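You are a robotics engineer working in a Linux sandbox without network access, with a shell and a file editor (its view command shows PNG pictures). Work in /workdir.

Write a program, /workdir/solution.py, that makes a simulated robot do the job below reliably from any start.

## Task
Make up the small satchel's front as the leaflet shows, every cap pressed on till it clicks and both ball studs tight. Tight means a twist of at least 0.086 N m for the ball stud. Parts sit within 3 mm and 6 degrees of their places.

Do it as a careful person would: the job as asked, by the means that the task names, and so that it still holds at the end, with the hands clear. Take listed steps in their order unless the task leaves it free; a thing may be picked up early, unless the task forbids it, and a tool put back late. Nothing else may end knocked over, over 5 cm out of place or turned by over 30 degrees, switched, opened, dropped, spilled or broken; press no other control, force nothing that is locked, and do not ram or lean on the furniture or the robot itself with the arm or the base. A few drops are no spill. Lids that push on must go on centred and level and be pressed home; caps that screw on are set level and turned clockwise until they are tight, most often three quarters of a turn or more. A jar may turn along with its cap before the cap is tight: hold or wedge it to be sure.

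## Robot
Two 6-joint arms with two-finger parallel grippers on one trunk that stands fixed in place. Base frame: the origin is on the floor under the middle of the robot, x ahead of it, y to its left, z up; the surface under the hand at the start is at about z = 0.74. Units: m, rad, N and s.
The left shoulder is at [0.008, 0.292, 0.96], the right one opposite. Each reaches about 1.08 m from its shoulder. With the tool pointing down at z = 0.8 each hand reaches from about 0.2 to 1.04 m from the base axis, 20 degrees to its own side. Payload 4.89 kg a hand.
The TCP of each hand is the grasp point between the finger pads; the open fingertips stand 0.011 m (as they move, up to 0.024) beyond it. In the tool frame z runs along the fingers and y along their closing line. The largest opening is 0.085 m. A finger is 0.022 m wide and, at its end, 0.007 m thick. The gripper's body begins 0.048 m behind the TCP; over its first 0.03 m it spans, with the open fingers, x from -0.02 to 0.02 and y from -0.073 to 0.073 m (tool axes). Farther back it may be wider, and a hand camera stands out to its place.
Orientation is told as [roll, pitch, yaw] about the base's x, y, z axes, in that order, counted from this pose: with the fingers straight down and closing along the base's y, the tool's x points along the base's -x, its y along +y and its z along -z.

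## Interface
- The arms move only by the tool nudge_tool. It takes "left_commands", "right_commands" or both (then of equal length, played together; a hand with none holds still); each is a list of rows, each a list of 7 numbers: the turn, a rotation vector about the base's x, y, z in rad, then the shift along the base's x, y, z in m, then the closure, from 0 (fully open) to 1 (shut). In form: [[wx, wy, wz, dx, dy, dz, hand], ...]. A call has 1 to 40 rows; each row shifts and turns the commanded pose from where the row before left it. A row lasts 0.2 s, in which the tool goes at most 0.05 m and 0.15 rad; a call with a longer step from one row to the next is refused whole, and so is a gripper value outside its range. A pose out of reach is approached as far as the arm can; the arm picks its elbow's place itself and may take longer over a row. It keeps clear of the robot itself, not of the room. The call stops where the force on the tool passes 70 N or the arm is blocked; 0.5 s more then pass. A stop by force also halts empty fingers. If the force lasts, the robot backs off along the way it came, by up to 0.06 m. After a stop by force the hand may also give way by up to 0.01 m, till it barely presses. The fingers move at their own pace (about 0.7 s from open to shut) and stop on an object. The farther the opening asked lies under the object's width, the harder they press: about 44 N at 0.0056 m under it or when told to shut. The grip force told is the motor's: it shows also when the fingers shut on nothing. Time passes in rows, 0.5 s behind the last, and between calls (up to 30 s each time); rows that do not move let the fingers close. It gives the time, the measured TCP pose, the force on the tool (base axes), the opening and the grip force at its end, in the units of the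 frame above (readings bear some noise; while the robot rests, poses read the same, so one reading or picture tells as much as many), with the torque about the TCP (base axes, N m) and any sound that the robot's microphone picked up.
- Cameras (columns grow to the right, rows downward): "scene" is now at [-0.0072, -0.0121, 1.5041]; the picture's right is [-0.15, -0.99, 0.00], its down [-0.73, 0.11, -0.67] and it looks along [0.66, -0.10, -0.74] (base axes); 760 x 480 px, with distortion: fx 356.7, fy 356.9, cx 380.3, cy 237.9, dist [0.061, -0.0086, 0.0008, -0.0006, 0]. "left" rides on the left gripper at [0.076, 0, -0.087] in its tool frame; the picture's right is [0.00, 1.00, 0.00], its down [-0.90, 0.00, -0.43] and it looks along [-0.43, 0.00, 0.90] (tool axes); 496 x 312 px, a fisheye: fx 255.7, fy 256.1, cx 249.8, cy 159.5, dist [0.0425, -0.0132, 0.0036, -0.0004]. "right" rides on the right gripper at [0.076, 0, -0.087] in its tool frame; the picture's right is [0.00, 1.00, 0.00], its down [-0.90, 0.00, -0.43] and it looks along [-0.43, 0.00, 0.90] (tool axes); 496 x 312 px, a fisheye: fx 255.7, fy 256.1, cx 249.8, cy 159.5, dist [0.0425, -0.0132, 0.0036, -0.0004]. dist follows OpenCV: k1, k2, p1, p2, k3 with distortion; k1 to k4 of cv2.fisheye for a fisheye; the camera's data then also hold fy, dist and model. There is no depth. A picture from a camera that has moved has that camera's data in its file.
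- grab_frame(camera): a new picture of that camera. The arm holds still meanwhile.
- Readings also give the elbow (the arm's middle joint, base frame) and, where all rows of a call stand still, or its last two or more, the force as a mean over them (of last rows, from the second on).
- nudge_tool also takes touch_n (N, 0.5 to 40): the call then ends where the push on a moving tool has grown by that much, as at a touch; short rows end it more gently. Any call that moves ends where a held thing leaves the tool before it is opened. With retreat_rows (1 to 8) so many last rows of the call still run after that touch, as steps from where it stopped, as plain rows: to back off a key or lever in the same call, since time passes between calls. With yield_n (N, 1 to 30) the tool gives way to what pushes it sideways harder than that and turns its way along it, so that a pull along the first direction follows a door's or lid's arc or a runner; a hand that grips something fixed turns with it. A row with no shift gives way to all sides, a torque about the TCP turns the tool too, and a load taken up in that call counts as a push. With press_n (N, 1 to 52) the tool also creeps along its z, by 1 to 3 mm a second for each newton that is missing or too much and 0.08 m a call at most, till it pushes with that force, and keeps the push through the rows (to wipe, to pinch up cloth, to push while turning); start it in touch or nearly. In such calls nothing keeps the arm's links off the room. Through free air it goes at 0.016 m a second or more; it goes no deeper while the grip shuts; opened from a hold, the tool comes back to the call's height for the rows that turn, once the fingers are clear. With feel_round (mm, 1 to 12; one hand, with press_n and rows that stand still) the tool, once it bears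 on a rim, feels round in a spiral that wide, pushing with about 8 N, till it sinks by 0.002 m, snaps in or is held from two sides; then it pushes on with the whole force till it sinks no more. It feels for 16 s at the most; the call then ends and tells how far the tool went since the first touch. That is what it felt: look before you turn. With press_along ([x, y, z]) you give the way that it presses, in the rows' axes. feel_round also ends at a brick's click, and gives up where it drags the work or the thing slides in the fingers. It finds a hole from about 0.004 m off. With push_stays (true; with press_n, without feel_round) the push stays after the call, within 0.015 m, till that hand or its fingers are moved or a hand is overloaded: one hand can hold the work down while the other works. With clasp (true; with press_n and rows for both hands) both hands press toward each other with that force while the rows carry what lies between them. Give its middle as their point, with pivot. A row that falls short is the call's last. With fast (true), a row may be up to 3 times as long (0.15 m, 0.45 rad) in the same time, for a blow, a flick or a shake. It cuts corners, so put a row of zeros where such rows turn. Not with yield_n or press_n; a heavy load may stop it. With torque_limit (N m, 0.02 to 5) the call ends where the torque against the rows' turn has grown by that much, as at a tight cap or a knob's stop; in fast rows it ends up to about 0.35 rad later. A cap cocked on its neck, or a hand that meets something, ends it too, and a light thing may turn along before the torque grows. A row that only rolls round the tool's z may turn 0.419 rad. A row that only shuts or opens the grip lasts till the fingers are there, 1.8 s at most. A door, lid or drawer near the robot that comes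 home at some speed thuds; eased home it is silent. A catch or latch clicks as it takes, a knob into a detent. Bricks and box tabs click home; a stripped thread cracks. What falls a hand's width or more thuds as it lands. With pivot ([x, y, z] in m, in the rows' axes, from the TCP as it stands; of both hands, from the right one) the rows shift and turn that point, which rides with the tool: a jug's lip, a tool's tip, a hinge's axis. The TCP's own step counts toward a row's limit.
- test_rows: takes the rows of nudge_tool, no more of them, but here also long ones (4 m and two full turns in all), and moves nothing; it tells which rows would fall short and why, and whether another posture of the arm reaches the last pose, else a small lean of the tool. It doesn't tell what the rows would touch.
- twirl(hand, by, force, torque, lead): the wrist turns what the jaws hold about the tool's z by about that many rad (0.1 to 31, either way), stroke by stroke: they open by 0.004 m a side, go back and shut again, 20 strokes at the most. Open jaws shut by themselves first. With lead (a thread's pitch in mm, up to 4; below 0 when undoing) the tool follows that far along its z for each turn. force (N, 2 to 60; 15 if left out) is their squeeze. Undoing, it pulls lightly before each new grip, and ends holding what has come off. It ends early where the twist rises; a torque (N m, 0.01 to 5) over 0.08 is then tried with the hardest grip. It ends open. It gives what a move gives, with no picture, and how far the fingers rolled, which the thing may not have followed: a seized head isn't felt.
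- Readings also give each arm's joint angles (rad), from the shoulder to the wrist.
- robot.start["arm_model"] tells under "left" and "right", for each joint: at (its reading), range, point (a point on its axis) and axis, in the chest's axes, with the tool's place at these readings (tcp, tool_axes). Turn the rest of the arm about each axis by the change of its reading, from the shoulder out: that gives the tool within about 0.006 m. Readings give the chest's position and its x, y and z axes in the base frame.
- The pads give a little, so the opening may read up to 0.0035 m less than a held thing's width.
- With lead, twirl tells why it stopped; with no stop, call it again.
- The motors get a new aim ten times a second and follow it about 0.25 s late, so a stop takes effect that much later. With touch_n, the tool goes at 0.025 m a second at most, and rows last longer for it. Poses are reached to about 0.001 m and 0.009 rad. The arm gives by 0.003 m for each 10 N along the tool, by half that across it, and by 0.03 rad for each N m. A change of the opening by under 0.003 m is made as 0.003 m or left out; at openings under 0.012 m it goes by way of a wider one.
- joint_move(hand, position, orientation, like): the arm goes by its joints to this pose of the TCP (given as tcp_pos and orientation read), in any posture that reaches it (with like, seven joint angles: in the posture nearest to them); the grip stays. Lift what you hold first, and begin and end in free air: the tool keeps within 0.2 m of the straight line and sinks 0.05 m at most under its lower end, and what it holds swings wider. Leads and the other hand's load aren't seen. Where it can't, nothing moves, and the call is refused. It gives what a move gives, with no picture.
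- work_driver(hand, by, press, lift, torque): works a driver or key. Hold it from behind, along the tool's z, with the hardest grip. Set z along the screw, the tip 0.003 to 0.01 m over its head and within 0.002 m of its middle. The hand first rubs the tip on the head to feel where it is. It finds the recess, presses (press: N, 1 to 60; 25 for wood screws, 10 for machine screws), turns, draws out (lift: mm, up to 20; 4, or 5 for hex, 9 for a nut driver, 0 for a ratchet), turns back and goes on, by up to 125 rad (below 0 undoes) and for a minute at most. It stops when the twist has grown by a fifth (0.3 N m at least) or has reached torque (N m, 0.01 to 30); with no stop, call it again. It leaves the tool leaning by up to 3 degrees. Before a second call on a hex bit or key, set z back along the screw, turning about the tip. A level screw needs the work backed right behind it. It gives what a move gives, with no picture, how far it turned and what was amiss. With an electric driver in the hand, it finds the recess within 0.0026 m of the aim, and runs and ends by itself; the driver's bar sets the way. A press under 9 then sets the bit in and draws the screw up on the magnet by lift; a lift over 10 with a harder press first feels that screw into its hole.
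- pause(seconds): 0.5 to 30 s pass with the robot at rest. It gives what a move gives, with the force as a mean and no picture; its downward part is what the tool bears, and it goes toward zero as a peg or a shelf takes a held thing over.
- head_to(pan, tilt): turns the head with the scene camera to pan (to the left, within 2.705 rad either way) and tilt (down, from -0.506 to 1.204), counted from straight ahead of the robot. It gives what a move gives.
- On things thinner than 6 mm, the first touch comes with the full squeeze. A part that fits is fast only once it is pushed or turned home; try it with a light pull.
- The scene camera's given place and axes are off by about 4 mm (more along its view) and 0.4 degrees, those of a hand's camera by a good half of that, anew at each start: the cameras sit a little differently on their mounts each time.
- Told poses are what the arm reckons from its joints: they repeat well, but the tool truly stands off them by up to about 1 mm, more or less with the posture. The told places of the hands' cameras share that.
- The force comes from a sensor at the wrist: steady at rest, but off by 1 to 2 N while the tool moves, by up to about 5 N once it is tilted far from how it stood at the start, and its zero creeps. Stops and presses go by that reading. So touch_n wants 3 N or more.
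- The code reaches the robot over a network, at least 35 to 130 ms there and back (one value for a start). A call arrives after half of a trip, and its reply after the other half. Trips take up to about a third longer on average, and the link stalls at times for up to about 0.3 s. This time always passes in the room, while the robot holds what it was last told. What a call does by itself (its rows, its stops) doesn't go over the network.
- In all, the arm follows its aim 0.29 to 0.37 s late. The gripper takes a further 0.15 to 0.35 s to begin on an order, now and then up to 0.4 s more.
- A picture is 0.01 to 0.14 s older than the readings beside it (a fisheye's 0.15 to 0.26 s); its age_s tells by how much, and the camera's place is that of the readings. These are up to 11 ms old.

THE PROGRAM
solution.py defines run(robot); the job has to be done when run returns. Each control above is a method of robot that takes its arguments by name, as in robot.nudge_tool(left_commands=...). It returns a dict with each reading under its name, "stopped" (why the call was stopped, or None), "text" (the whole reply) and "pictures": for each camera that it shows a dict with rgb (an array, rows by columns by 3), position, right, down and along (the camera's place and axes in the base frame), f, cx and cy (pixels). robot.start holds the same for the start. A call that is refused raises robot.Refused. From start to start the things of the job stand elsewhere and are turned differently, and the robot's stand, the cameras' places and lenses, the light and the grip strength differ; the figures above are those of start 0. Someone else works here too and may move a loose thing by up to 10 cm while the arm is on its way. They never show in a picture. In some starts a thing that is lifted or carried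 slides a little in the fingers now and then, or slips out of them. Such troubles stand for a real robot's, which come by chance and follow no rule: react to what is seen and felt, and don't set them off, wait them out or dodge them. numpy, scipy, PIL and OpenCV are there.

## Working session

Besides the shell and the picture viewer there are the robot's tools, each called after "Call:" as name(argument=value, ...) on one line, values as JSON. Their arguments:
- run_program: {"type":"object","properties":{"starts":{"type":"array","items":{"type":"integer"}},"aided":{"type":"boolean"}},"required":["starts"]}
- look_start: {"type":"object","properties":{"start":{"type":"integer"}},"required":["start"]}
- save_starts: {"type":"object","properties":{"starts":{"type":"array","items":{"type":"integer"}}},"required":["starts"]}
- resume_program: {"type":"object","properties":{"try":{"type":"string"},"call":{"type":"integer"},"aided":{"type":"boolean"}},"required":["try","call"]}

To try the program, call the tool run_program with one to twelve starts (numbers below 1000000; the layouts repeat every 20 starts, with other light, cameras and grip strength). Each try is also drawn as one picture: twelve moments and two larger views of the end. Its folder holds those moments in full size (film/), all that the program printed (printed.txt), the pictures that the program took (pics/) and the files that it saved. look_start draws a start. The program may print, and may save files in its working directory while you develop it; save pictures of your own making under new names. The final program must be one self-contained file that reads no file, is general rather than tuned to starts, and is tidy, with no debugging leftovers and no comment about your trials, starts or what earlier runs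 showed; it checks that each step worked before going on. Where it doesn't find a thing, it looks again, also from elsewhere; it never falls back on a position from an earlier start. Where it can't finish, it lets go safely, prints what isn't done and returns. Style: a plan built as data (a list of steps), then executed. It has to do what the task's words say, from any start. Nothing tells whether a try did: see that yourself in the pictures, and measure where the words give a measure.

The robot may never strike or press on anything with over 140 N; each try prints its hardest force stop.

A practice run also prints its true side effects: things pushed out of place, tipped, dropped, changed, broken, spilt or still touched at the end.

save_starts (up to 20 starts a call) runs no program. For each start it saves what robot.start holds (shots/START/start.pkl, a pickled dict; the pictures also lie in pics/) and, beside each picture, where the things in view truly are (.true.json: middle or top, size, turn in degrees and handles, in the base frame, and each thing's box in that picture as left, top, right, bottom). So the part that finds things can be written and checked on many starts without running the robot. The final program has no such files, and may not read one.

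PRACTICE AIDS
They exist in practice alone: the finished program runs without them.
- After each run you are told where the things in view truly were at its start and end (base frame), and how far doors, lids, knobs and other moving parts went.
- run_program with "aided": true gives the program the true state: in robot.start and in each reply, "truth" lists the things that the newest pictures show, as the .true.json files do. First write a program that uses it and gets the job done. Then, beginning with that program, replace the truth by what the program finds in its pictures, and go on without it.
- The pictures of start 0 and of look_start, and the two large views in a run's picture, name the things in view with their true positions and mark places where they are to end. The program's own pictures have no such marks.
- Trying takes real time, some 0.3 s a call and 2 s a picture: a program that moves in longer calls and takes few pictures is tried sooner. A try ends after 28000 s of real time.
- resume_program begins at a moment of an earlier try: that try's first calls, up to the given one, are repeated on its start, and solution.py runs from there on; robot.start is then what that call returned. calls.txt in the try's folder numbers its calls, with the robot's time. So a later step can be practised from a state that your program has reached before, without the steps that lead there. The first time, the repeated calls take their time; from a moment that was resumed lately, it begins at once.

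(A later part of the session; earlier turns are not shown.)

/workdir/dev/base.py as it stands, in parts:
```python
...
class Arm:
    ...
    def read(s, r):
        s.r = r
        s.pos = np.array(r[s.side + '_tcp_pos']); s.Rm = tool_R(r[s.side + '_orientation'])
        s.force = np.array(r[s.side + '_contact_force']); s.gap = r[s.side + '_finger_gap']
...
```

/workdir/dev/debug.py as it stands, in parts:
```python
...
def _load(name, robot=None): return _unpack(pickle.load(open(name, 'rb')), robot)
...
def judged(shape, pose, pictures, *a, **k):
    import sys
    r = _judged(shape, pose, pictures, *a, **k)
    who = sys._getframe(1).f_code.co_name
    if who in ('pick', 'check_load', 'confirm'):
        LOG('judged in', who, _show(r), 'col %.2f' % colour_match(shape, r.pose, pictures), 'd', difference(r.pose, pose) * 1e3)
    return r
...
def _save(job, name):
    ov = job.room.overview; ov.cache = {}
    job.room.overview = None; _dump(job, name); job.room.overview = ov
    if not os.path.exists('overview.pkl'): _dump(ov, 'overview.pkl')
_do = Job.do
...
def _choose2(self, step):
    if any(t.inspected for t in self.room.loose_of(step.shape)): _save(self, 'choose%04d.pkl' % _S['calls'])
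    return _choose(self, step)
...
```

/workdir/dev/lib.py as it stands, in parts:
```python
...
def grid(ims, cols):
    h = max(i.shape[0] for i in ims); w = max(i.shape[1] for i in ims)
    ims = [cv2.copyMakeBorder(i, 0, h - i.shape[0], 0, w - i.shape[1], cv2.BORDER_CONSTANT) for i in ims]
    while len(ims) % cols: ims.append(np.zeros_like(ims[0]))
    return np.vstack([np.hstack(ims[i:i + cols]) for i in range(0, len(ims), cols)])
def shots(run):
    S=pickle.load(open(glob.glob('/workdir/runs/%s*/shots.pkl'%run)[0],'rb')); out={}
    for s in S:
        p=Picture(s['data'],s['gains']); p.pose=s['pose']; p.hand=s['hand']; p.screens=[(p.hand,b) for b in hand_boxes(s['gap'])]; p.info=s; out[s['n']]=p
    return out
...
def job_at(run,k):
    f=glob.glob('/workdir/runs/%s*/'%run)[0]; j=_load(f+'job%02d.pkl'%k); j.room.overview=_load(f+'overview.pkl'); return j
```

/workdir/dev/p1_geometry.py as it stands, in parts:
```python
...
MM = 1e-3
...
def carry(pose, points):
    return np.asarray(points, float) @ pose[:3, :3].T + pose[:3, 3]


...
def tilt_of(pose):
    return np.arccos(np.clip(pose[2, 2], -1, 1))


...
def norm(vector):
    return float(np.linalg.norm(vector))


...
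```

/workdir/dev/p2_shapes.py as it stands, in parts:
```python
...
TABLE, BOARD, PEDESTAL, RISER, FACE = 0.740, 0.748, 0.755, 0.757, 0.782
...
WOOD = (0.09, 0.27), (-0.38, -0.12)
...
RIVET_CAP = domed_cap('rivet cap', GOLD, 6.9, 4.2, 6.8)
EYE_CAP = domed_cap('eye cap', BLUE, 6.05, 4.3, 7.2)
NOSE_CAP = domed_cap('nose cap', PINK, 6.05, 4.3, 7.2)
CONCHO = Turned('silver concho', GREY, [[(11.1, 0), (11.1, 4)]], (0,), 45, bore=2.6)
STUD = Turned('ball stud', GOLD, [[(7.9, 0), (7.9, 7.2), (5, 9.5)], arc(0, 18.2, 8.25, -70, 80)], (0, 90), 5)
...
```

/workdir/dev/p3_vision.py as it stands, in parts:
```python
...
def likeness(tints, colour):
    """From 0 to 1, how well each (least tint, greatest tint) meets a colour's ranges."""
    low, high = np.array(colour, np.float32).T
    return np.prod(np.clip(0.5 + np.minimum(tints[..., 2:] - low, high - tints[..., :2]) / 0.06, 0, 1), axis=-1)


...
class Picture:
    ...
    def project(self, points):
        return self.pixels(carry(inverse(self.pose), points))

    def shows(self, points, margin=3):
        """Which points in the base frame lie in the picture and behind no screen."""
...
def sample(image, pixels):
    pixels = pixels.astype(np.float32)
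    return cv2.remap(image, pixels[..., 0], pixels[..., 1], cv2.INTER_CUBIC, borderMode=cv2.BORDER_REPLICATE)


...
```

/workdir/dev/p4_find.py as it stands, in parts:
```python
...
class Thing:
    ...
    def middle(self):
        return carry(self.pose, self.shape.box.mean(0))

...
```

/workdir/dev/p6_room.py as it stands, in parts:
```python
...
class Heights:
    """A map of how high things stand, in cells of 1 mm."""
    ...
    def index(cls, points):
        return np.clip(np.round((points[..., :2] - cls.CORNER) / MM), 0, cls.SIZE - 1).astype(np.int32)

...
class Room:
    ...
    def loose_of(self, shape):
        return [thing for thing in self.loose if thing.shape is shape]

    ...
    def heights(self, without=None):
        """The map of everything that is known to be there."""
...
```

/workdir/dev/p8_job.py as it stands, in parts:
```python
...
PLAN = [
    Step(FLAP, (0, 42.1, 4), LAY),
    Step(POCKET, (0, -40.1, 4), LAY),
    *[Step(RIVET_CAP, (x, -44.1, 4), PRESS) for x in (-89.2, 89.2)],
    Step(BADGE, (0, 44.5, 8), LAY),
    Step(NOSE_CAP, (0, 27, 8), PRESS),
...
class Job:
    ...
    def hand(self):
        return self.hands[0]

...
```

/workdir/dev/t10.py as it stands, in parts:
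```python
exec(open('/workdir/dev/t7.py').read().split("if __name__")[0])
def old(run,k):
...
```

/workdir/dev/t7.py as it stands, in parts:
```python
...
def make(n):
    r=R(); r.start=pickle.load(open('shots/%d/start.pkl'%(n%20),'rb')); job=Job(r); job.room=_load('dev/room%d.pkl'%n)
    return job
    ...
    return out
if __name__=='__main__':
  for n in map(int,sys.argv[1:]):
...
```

```bash
cd /workdir; export OMP_NUM_THREADS=1 OPENBLAS_NUM_THREADS=1; cat > dev/t11.py <<'E'
exec(open('/workdir/dev/t7.py').read().split("if __name__")[0])
def case(run,calls):
    f=glob.glob('/workdir/runs/%s*/'%run)[0]; j=_load(f+'choose%04d.pkl'%calls); j.room.overview=_load(f+'overview.pkl'); j.room.failures=[]
    return j
def draw(j,thing,extra=(),half=70,k=3,label=''):
    H=j.room.heights(thing); c=Heights.index(thing.middle); a=H.cells[c[0]-half:c[0]+half,c[1]-half:c[1]+half]
    im=cv2.applyColorMap(np.clip((a-0.735)/0.075*255,0,255).astype(np.uint8),cv2.COLORMAP_TURBO); im=cv2.resize(im,None,fx=k,fy=k,interpolation=cv2.INTER_NEAREST)
    def px(p): return ((((p[...,:2]-Heights.CORNER)/MM-c+half+.5)*k)[...,::-1]).astype(np.int32)
    for b in thing.shape.blocks: cv2.polylines(im,[cv2.convexHull(px(carry(thing.pose,b)))],True,(255,255,255),1)
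    for pts in extra: cv2.polylines(im,[cv2.convexHull(px(pts))],True,(0,0,0),1)
    im=im[::-1,::-1].copy(); cv2.putText(im,label,(3,14),0,0.5,(255,255,255),1); return im
CASES=[('021_start101',65,4),('021_start101',134,5),('021_start102',119,16),('021_start103',69,10),('021_start105',150,6),('021_start107',68,10),('021_start108',150,3),('021_start109',68,4),('021_start109',85,4)]
if __name__=='__main__':
    ims=[]
    for run,calls,k in CASES:
        j=case(run,calls); t=[t for t in j.room.loose_of(PLAN[k].shape) if t.inspected][0]
        ims.append(draw(j,t,label='%s/%d %s t%.0f'%(run[-3:],calls,t.shape.name,np.degrees(tilt_of(t.pose))),half=60))
    cv2.imwrite('pics/cases.png',grid(ims,3))
E
python3 dev/t11.py; grep -A14 "drag Drag" runs/021_start103/log.txt | head -30 | cut -c1-220
```

```text
[  69  149.2 p23]  drag Drag left ring tab(692.0 182.3 748.0 y-133.0 t180.0) s0.75 c1.7 hand(694.5 179.9 776.0 y47.2 t0.0) way [-38.21 -11.82   0.  ]
[  72  158.3 p23]   =feel 7.6 xy [ 0.41 -0.52] F[-0.3  0.1  1.1] ()
[  74  163.5 p23]  !! drag Trouble the left arm fell short of its goal
[  75  165.0 p23]  =set_gap asked 6.0 gap 6.1 grip 0 F[-0.6  0.6 -0.4]
[  76  166.5 p23]  =choose Drag left ring tab(692.0 182.3 748.0 y-133.0 t180.0) s0.75 c1.8 hand(694.5 179.9 776.0 y-87.8 t0.0) way [-38.21 -11.82   0.  ] cpu 53
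[  76  166.5 p23]  drag Drag left ring tab(692.0 182.3 748.0 y-133.0 t180.0) s0.75 c1.8 hand(694.5 179.9 776.0 y-87.8 t0.0) way [-38.21 -11.82   0.  ]
[  79  175.8 p23]   =feel 7.0 xy [-0.49 -0.02] F[0.2 0.  1.1] ()
[  81  180.9 p23]  !! drag Trouble the left arm fell short of its goal
[  82  182.2 p23]  =set_gap asked 6.0 gap 6.1 grip 0 F[-0.4 -0.1 -0.8]
[  83  183.7 p23]  =choose Drag left ring tab(692.0 182.3 748.0 y-133.0 t180.0) s0.75 c1.8 hand(694.5 179.9 776.0 y92.2 t0.0) way [-38.21 -11.82   0.  ] cpu 54
[  83  183.7 p23]  drag Drag left ring tab(692.0 182.3 748.0 y-133.0 t180.0) s0.75 c1.8 hand(694.5 179.9 776.0 y92.2 t0.0) way [-38.21 -11.82   0.  ]
[  86  193.9 p23]   =feel 10.1 xy [ 0.51 -0.62] F[0.  0.4 0.1] ()
[  88  199.1 p23]  !! drag Trouble the left arm fell short of its goal
[  89  200.4 p23]  =set_gap asked 6.0 gap 6.1 grip 0 F[ 0.1 -0.1 -0.3]
[  90  202.1 p23]  =choose Drag left ring tab(692.0 182.3 748.0 y-133.0 t180.0) s0.75 c2.0 hand(694.5 179.9 776.0 y-132.8 t0.0) way [-38.21 -11.82   0.  ] cpu 55
[  90  202.1 p23]  drag Drag left ring tab(692.0 182.3 748.0 y-133.0 t180.0) s0.75 c2.0 hand(694.5 179.9 776.0 y-132.8 t0.0) way [-38.21 -11.82   0.  ]
[  93  213.9 p23]   =feel 9.6 xy [ 0.91 -0.92] F[-0.5  0.1  0.3] ()
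[  95  219.1 p23]  !! drag Trouble the left arm fell short of its goal
[  96  220.6 p23]  =set_gap asked 6.0 gap 6.1 grip 0 F[-0.3  0.  -0.4]
[  97  222.1 p23]  =choose Drag right ring tab(692.0 182.3 748.0 y-133.0 t180.0) s0.75 c2.2 hand(694.5 179.9 776.0 y47.2 t0.0) way [-38.21 -11.82   0.  ] cpu 55
[  97  222.1 p23]  drag Drag right ring tab(692.0 182.3 748.0 y-133.0 t180.0) s0.75 c2.2 hand(694.5 179.9 776.0 y47.2 t0.0) way [-38.21 -11.82   0.  ]
[ 101  235.9 p23]   =feel 3.5 xy [0.21 0.35] F[0.4 0.3 1.2] ()
[ 103  241.1 p23]  !! drag Trouble the right arm fell short of its goal
[ 104  242.6 p23]  =set_gap asked 6.0 gap 6.1 grip 0 F[0.2 0.5 0.1]
[ 105  244.3 p23]  =choose Drag right ring tab(692.0 182.3 748.0 y-133.0 t180.0) s0.75 c1.8 hand(694.5 179.9 776.0 y-87.8 t0.0) way [-38.21 -11.82   0.  ] cpu 56
[ 105  244.3 p23]  drag Drag right ring tab(692.0 182.3 748.0 y-133.0 t180.0) s0.75 c1.8 hand(694.5 179.9 776.0 y-87.8 t0.0) way [-38.21 -11.82   0.  ]
[ 108  253.5 p23]   =feel 3.5 xy [-0.19 -0.05] F[0.6 1.  0.9] ()
[ 110  258.7 p23]  !! drag Trouble the right arm fell short of its goal
[ 111  259.9 p23]  =set_gap asked 6.0 gap 6.1 grip 0 F[0.5 0.7 0.1]
[ 112  261.6 p23]  =choose Drag right ring tab(692.0 182.3 748.0 y-133.0 t180.0) s0.75 c1.8 hand(694.5 179.9 776.0 y92.2 t0.0) way [-38.21 -11.82   0.  ] cpu 56
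```

View /workdir/pics/cases.png

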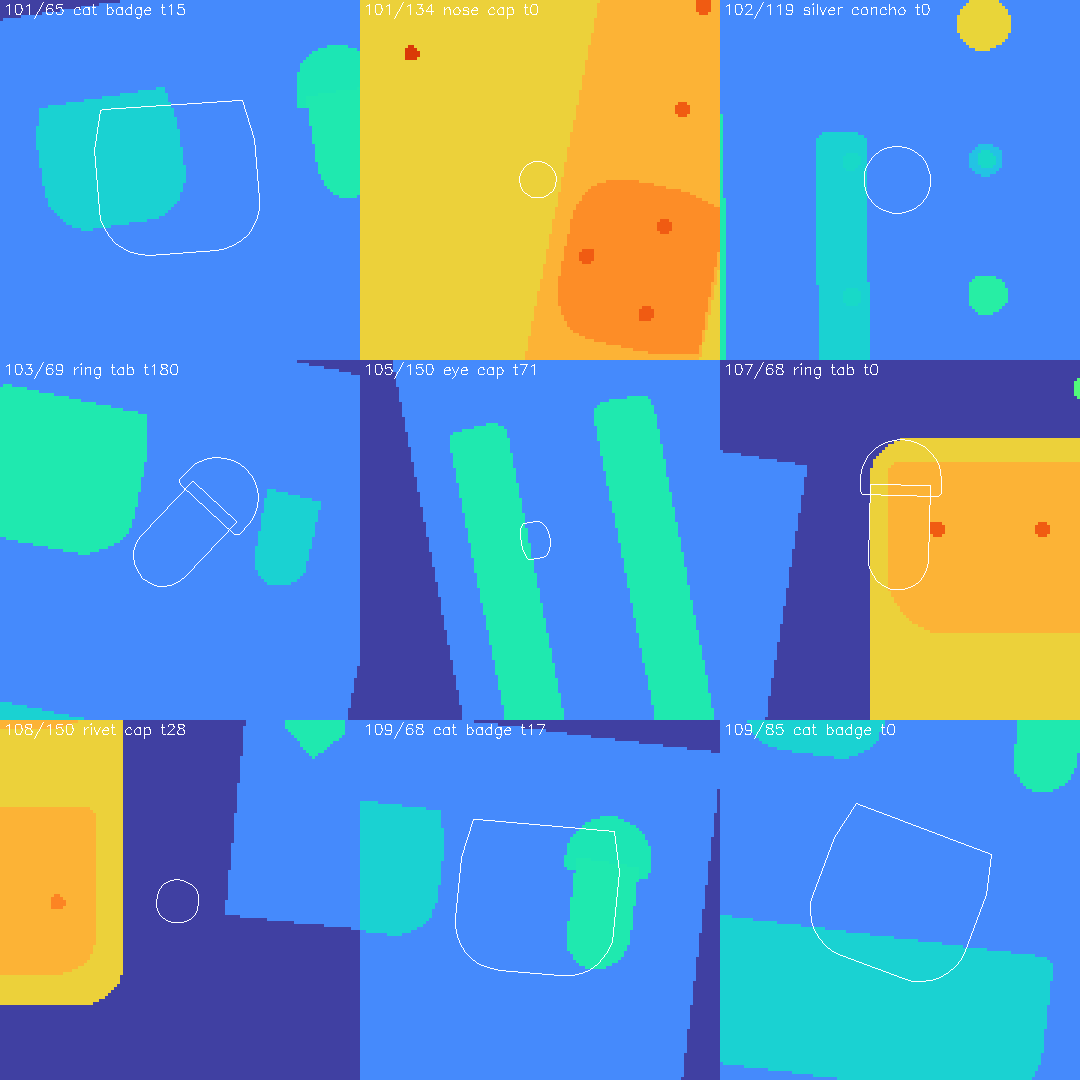

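```bash
cd /workdir; export OMP_NUM_THREADS=1 OPENBLAS_NUM_THREADS=1; ls runs/021_start109 | head -30 | tr '\n' ' '; cat > dev/t12.py <<'E'
exec(open('/workdir/dev/t11.py').read().split("CASES=")[0])
def top(pics,c,z,half=0.13,cell=0.0005):
    n=int(2*half/cell); g=np.stack(np.meshgrid(c[0]+half-cell*np.arange(n),c[1]+half-cell*np.arange(n),z,indexing='ij'),-1)[:,:,0]
    ims=[]
    for p in pics:
        im=sample(p.rgb,p.project(g)); im[~p.shows(g)]=np.nan; ims.append(im)
    im=np.nan_to_num(np.nanmedian(ims,0)); im=(np.clip(im,0,1)[:,:,::-1]*255).astype(np.uint8).copy()
    return im,(lambda P:np.c_[(c[1]+half-P[:,1])/cell,(c[0]+half-P[:,0])/cell].astype(np.int32))
if __name__=='__main__':
  ims=[]
  for run,calls,pics in (('021_start109',85,None),('021_start110',None,None)):
    S=shots(run); j=job_at(run,[int(f[-6:-4]) for f in sorted(glob.glob('runs/%s/job*.pkl'%run))][0])
    b=j.room.boards[0 if calls else 1]; c=b.mean(0)
    cand=[(n,p) for n,p in S.items() if n>14 and p.shows(c) and norm(p.pose[:2,3]-c[:2])<0.16 and p.gap>0.08] if 0 else [(n,p) for n,p in S.items() if n>14 and p.info['gap']>0.08 and norm(p.hand[:2,3]-c[:2])<0.13]
    print(run,[n for n,_ in cand])
    sel=[p for n,p in cand[:3]] if calls else [p for n,p in cand[-3:]]
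    im,px=top(sel,c,RISER)
    for s in j.room.stands: cv2.polylines(im,[cv2.convexHull(px(s))],True,(0,255,0),1)
    ims.append(im)
  cv2.imwrite('pics/risers.png',grid(ims,2))
E
python3 dev/t12.py 2>&1 | grep -v -i warn
```

```text
calls.txt choose0068.pkl choose0074.pkl choose0085.pkl choose0096.pkl choose0116.pkl choose0139.pkl choose0159.pkl choose0181.pkl choose0192.pkl choose0212.pkl choose0234.pkl choose0254.pkl choose0276.pkl choose0287.pkl choose0307.pkl choose0338.pkl choose0376.pkl film film.png job00.pkl job04.pkl job05.pkl job06.pkl log.txt overview.pkl pics printed.txt shots.pkl solution.py   im=np.nan_to_num(np.nanmedian(ims,0)); im=(np.clip(im,0,1)[:,:,::-1]*255).astype(np.uint8).copy()
021_start109 [21, 22, 23, 24, 25, 26, 27, 28, 29, 31, 32, 33, 34, 35, 36, 38, 39, 40, 41, 42, 43, 45, 46, 47, 48, 49, 50, 52, 53, 54, 55, 56, 57, 58, 59, 60, 62, 63, 64, 65, 66, 67, 69, 70, 71, 72, 73, 74, 76, 77, 78, 79, 80, 81, 83, 84, 85, 86, 87, 88, 89, 90, 91, 93, 94, 95, 96, 97, 98]
021_start110 [24, 35, 36, 37, 38, 39, 40, 44, 45, 46, 47, 48, 49, 51, 52, 53, 54, 55, 56]
```

View /workdir/pics/risers.png

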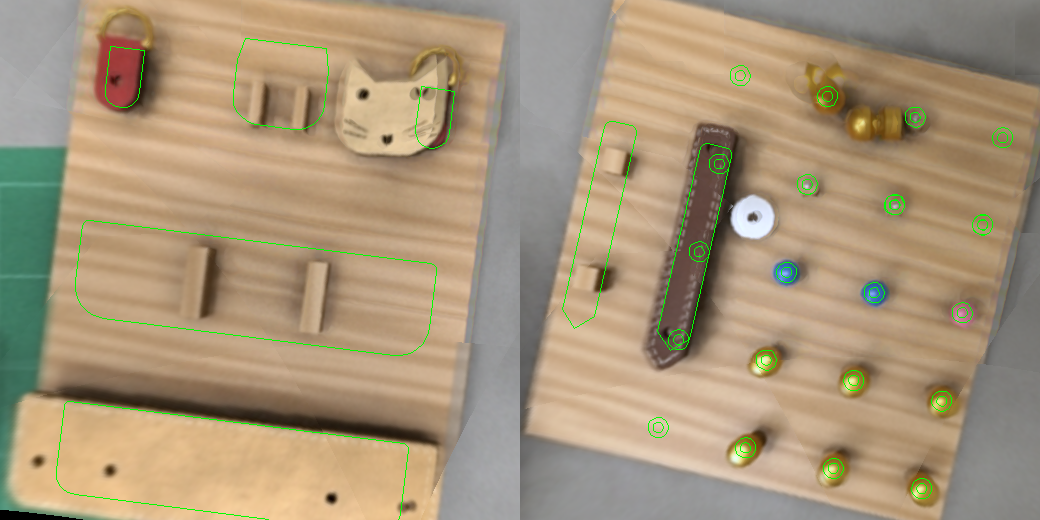

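```bash
cd /workdir; export OMP_NUM_THREADS=1 OPENBLAS_NUM_THREADS=1; cat > dev/t13.py <<'E'
exec(open('/workdir/dev/t11.py').read().split("CASES=")[0])
import warnings; warnings.simplefilter('ignore')
def patch(p,T,hx,hy,k=4):
    g=np.stack(np.meshgrid(np.arange(-hx,hx,1/k),np.arange(hy,-hy,-1/k),-4),-1)[:,:,0]*MM; g=carry(T,g)
    im=sample(p.rgb,p.project(g)); ok=p.shows(g); im[~ok]=0; im=(np.clip(im*1.1,0,1)[:,:,::-1]*255).astype(np.uint8).copy()
    for x in range(-hx//10*10+10,hx,10):
        for y in range(-hy//10*10+10,hy,10): cv2.circle(im,((x+hx)*k,(hy-y)*k),1,(0,0,255) if x==y==0 else (0,255,0),-1)
    return im,ok.mean()
ims=[]
for run in ('021_start103','021_start109','021_start110','021_start107','021_start111','021_start101'):
    S=shots(run); j=job_at(run,[int(f[-6:-4]) for f in sorted(glob.glob('runs/%s/job*.pkl'%run))][0])
    for t in j.room.loose:
        if not isinstance(t.shape,Plate): continue
        c=[]
        for n,p in S.items():
            if n>14 and p.info['gap']>0.08 and norm(p.pose[:2,3]-t.middle[:2])<0.10 and p.shows(t.middle):
                w=likeness(sample(p.tint,p.project(carry(t.pose,t.shape.inner))[None])[0],WOOD).mean()
                if w>0.8 and judged(t.shape,t.pose,[p],[1,1,1,0,0,10]).score<0.15: c.append((norm(p.pose[:2,3]-t.middle[:2]),n))
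        if c:
            n=min(c)[1]; im,ok=patch(S[n],t.pose,42,42,3); cv2.putText(im,'%s %s %d'%(run[-3:],t.shape.name[:6],n),(3,14),0,0.5,(255,255,255),1); ims.append(im)
cv2.imwrite('pics/risers.png',grid(ims[:15],5)); print(len(ims))
for n in (20,21,22,23,24,25,26,27,28,29,31,33,36,37,39):
    r=_load('dev/room%d.pkl'%n); C=[t.pose[:3,3] for t in r.loose_of(CONCHO)]; E=[t.pose[:3,3] for t in r.loose if t.shape in (EYE_CAP,NOSE_CAP,RIVET_CAP)]
    B=[2*c-e for c in C for e in E if abs(norm(c-e)-0.045)<0.004]
    print(n,len(B),[round(min(norm(b-t.pose[:3,3]) for b in B)*1e3) for t in r.loose_of(STUD) if tilt_of(t.pose)<0.1],end='; ')
E
python3 dev/t13.py 2>&1
```

```text
12
20 2 [0]; 21 2 []; 22 2 [1]; 23 2 [1, 1]; 24 2 [1, 0]; 25 2 [1]; 26 2 [0]; 27 2 [2]; 28 2 [0, 1]; 29 2 [1]; 31 2 []; 33 2 []; 36 2 [0]; 37 2 []; 39 2 [0]; 
```

View /workdir/pics/risers.png

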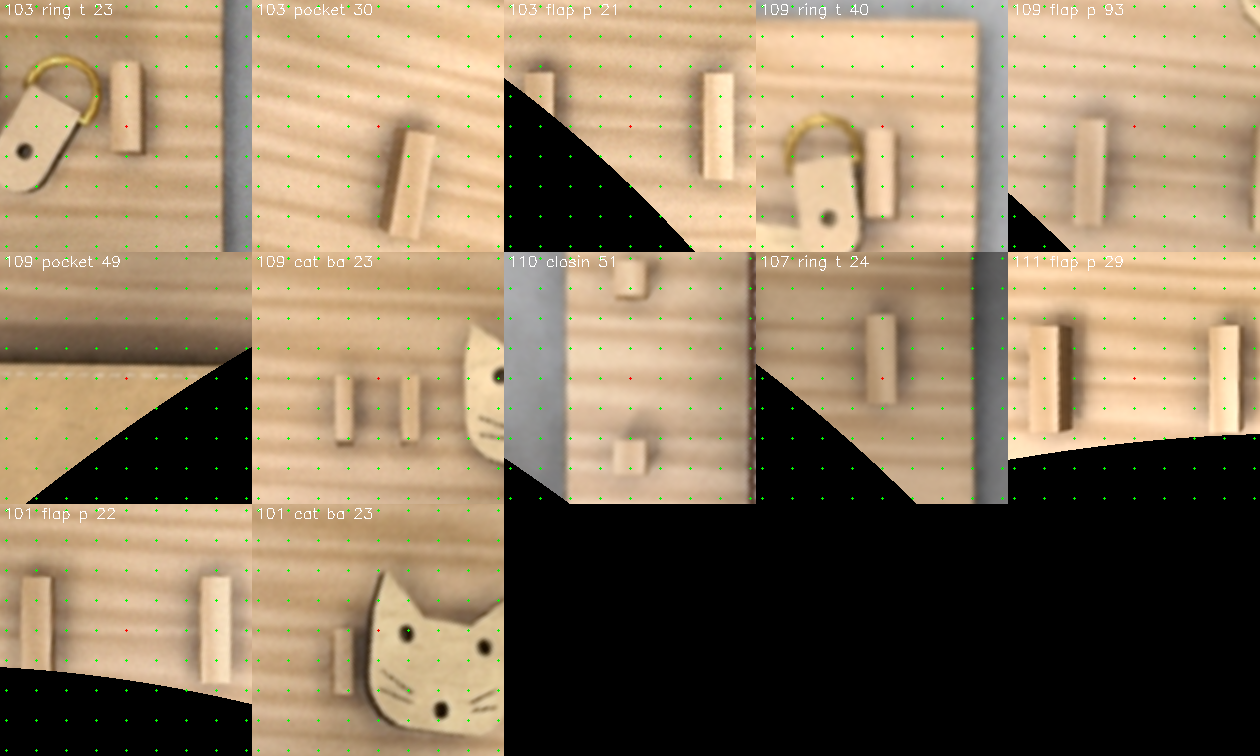

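```bash
cd /workdir; grep -B7 -m1 "no clear way" runs/021_start111/log.txt | cut -c1-230; grep -B5 -m1 "no clear way" runs/021_start103/log.txt | cut -c1-230; echo; awk '/^\[ *1[5-9][0-9] /' runs/021_start108/log.txt | grep -E "choose|feel|set_gap|judged|!!" | cut -c1-200 | head -16
```

```text
[ 104  233.0 p33]  ====== 11 lay the ring tab at (89.2, 48.1) mm cpu 91 real 527
[ 104  233.0 p33]  =choose Move left ring tab(831.5 306.9 761.0 y-87.2 t0.0) s0.78 c3.8 hand(837.0 307.2 781.6 y2.8 t0.0) -> (770.6 -140.3 810.6 y-6.2 t0.0) final cpu 91
[ 104  233.0 p33]  pick Move left ring tab(831.5 306.9 761.0 y-87.2 t0.0) s0.78 c3.8 hand(837.0 307.2 781.6 y2.8 t0.0) -> (770.6 -140.3 810.6 y-6.2 t0.0) final
[ 106  235.6 p34]   judged in pick ring tab(830.9 306.6 761.5 y-88.2 t0.0) s0.79 col 1.00 d [ -0.62  -0.33   0.52   0.    -0.   -16.17]
[ 109  240.3 p34]   =feel 0.2 xy [-0.34  0.43] F[-0.4  0.  -0.1] ()
[ 110  241.7 p34]   =set_gap asked 15.5 gap 20.0 grip 18 F[ 0.1  0.6 -0.1]
[ 111  243.2 p34]  put_on lay the ring tab at (89.2, 48.1) mm (89.2 48.1 8.0 y-0.0 t0.0)
[ 111  243.2 p34]  !! put_on Trouble the left hand has no clear way
[ 338  755.9 p63]    judged in check_load rivet cap(597.1 -206.8 800.7 y91.2 t0.2) s0.41 col 1.00 d [-0.03  0.07  0.03  0.   -0.    0.  ]
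[ 338  755.9 p63]    judged in check_load rivet cap(596.4 -210.0 800.7 y91.2 t0.2) s0.32 col 1.00 d [-0.73 -3.03  0.05  0.   -0.    0.  ]
[ 338  755.9 p63]   =check_load gap 14.1 grip 19 load (0.6 -0.1 -25.4 y90.4 t0.1)
[ 338  755.9 p63]   =check_satchel False (643.7 -117.1 782.0 y91.1 t0.0)
[ 338  755.9 p63]   refind_satchel
[ 344  765.3 p66]  !! put_on Trouble the right hand has no clear way

[ 150  317.1 p47]  =choose Drag right rivet cap(534.0 -190.6 743.2 y179.5 t27.6) s0.54 c0.3 hand(535.6 -190.8 773.6 y-89.9 t0.0) way [-60.    -0.08   0.  ] cpu 112
[ 153  332.5 p47]   =feel 5.3 xy [0.18 0.15] F[-0.6 -1.   1.2] ()
[ 161  346.4 p50]  =choose Move right rivet cap(521.1 -191.2 740.0 y0.0 t0.0) s0.54 c5.0 hand(521.1 -190.9 766.6 y-90.0 t12.0) -> (534.2 -150.5 812.6 y0.1 t12.0) final cpu 114
[ 164  354.4 p51]   judged in pick rivet cap(520.8 -191.6 740.1 y0.0 t0.0) s0.64 col 1.00 d [-0.32 -0.42  0.06 -0.   -0.    0.  ]
[ 166  357.9 p51]   =feel 0.3 xy [-0.25 -0.1 ] F[-1.   0.1  0.3] ()
[ 167  359.6 p51]   =set_gap asked 7.8 gap 7.6 grip 8 F[-2.3 -1.3 10.4]
[ 167  359.6 p51]  !! pick Trouble the fingers did not get round the rivet cap
[ 168  361.8 p51]  =set_gap asked 13.6 gap 14.1 grip 0 F[-1.1  0.2  0.6]
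[ 181  385.5 p57]  =choose Move right rivet cap(521.5 -191.1 740.0 y0.0 t0.0) s0.42 c5.0 hand(521.5 -190.8 766.6 y90.0 t12.0) -> (534.8 -150.5 812.6 y0.1 t12.0) final cpu 130
[ 184  399.9 p58]   judged in pick rivet cap(520.9 -190.7 740.0 y0.0 t0.0) s0.55 col 1.00 d [-0.64  0.33 -0.02 -0.   -0.    0.  ]
[ 186  403.4 p58]   =feel 0.1 xy [ 0.16 -0.41] F[-1.1  0.5  0.1] ()
[ 187  405.7 p58]   =set_gap asked 7.8 gap 13.2 grip 20 F[-1.6  0.7  3.3]
[ 188  406.9 p58]  !! pick Slip a part slipped from the right hand
[ 189  408.6 p58]  =set_gap asked 23.6 gap 23.5 grip 0 F[-1.2  0.6  0.1]
```

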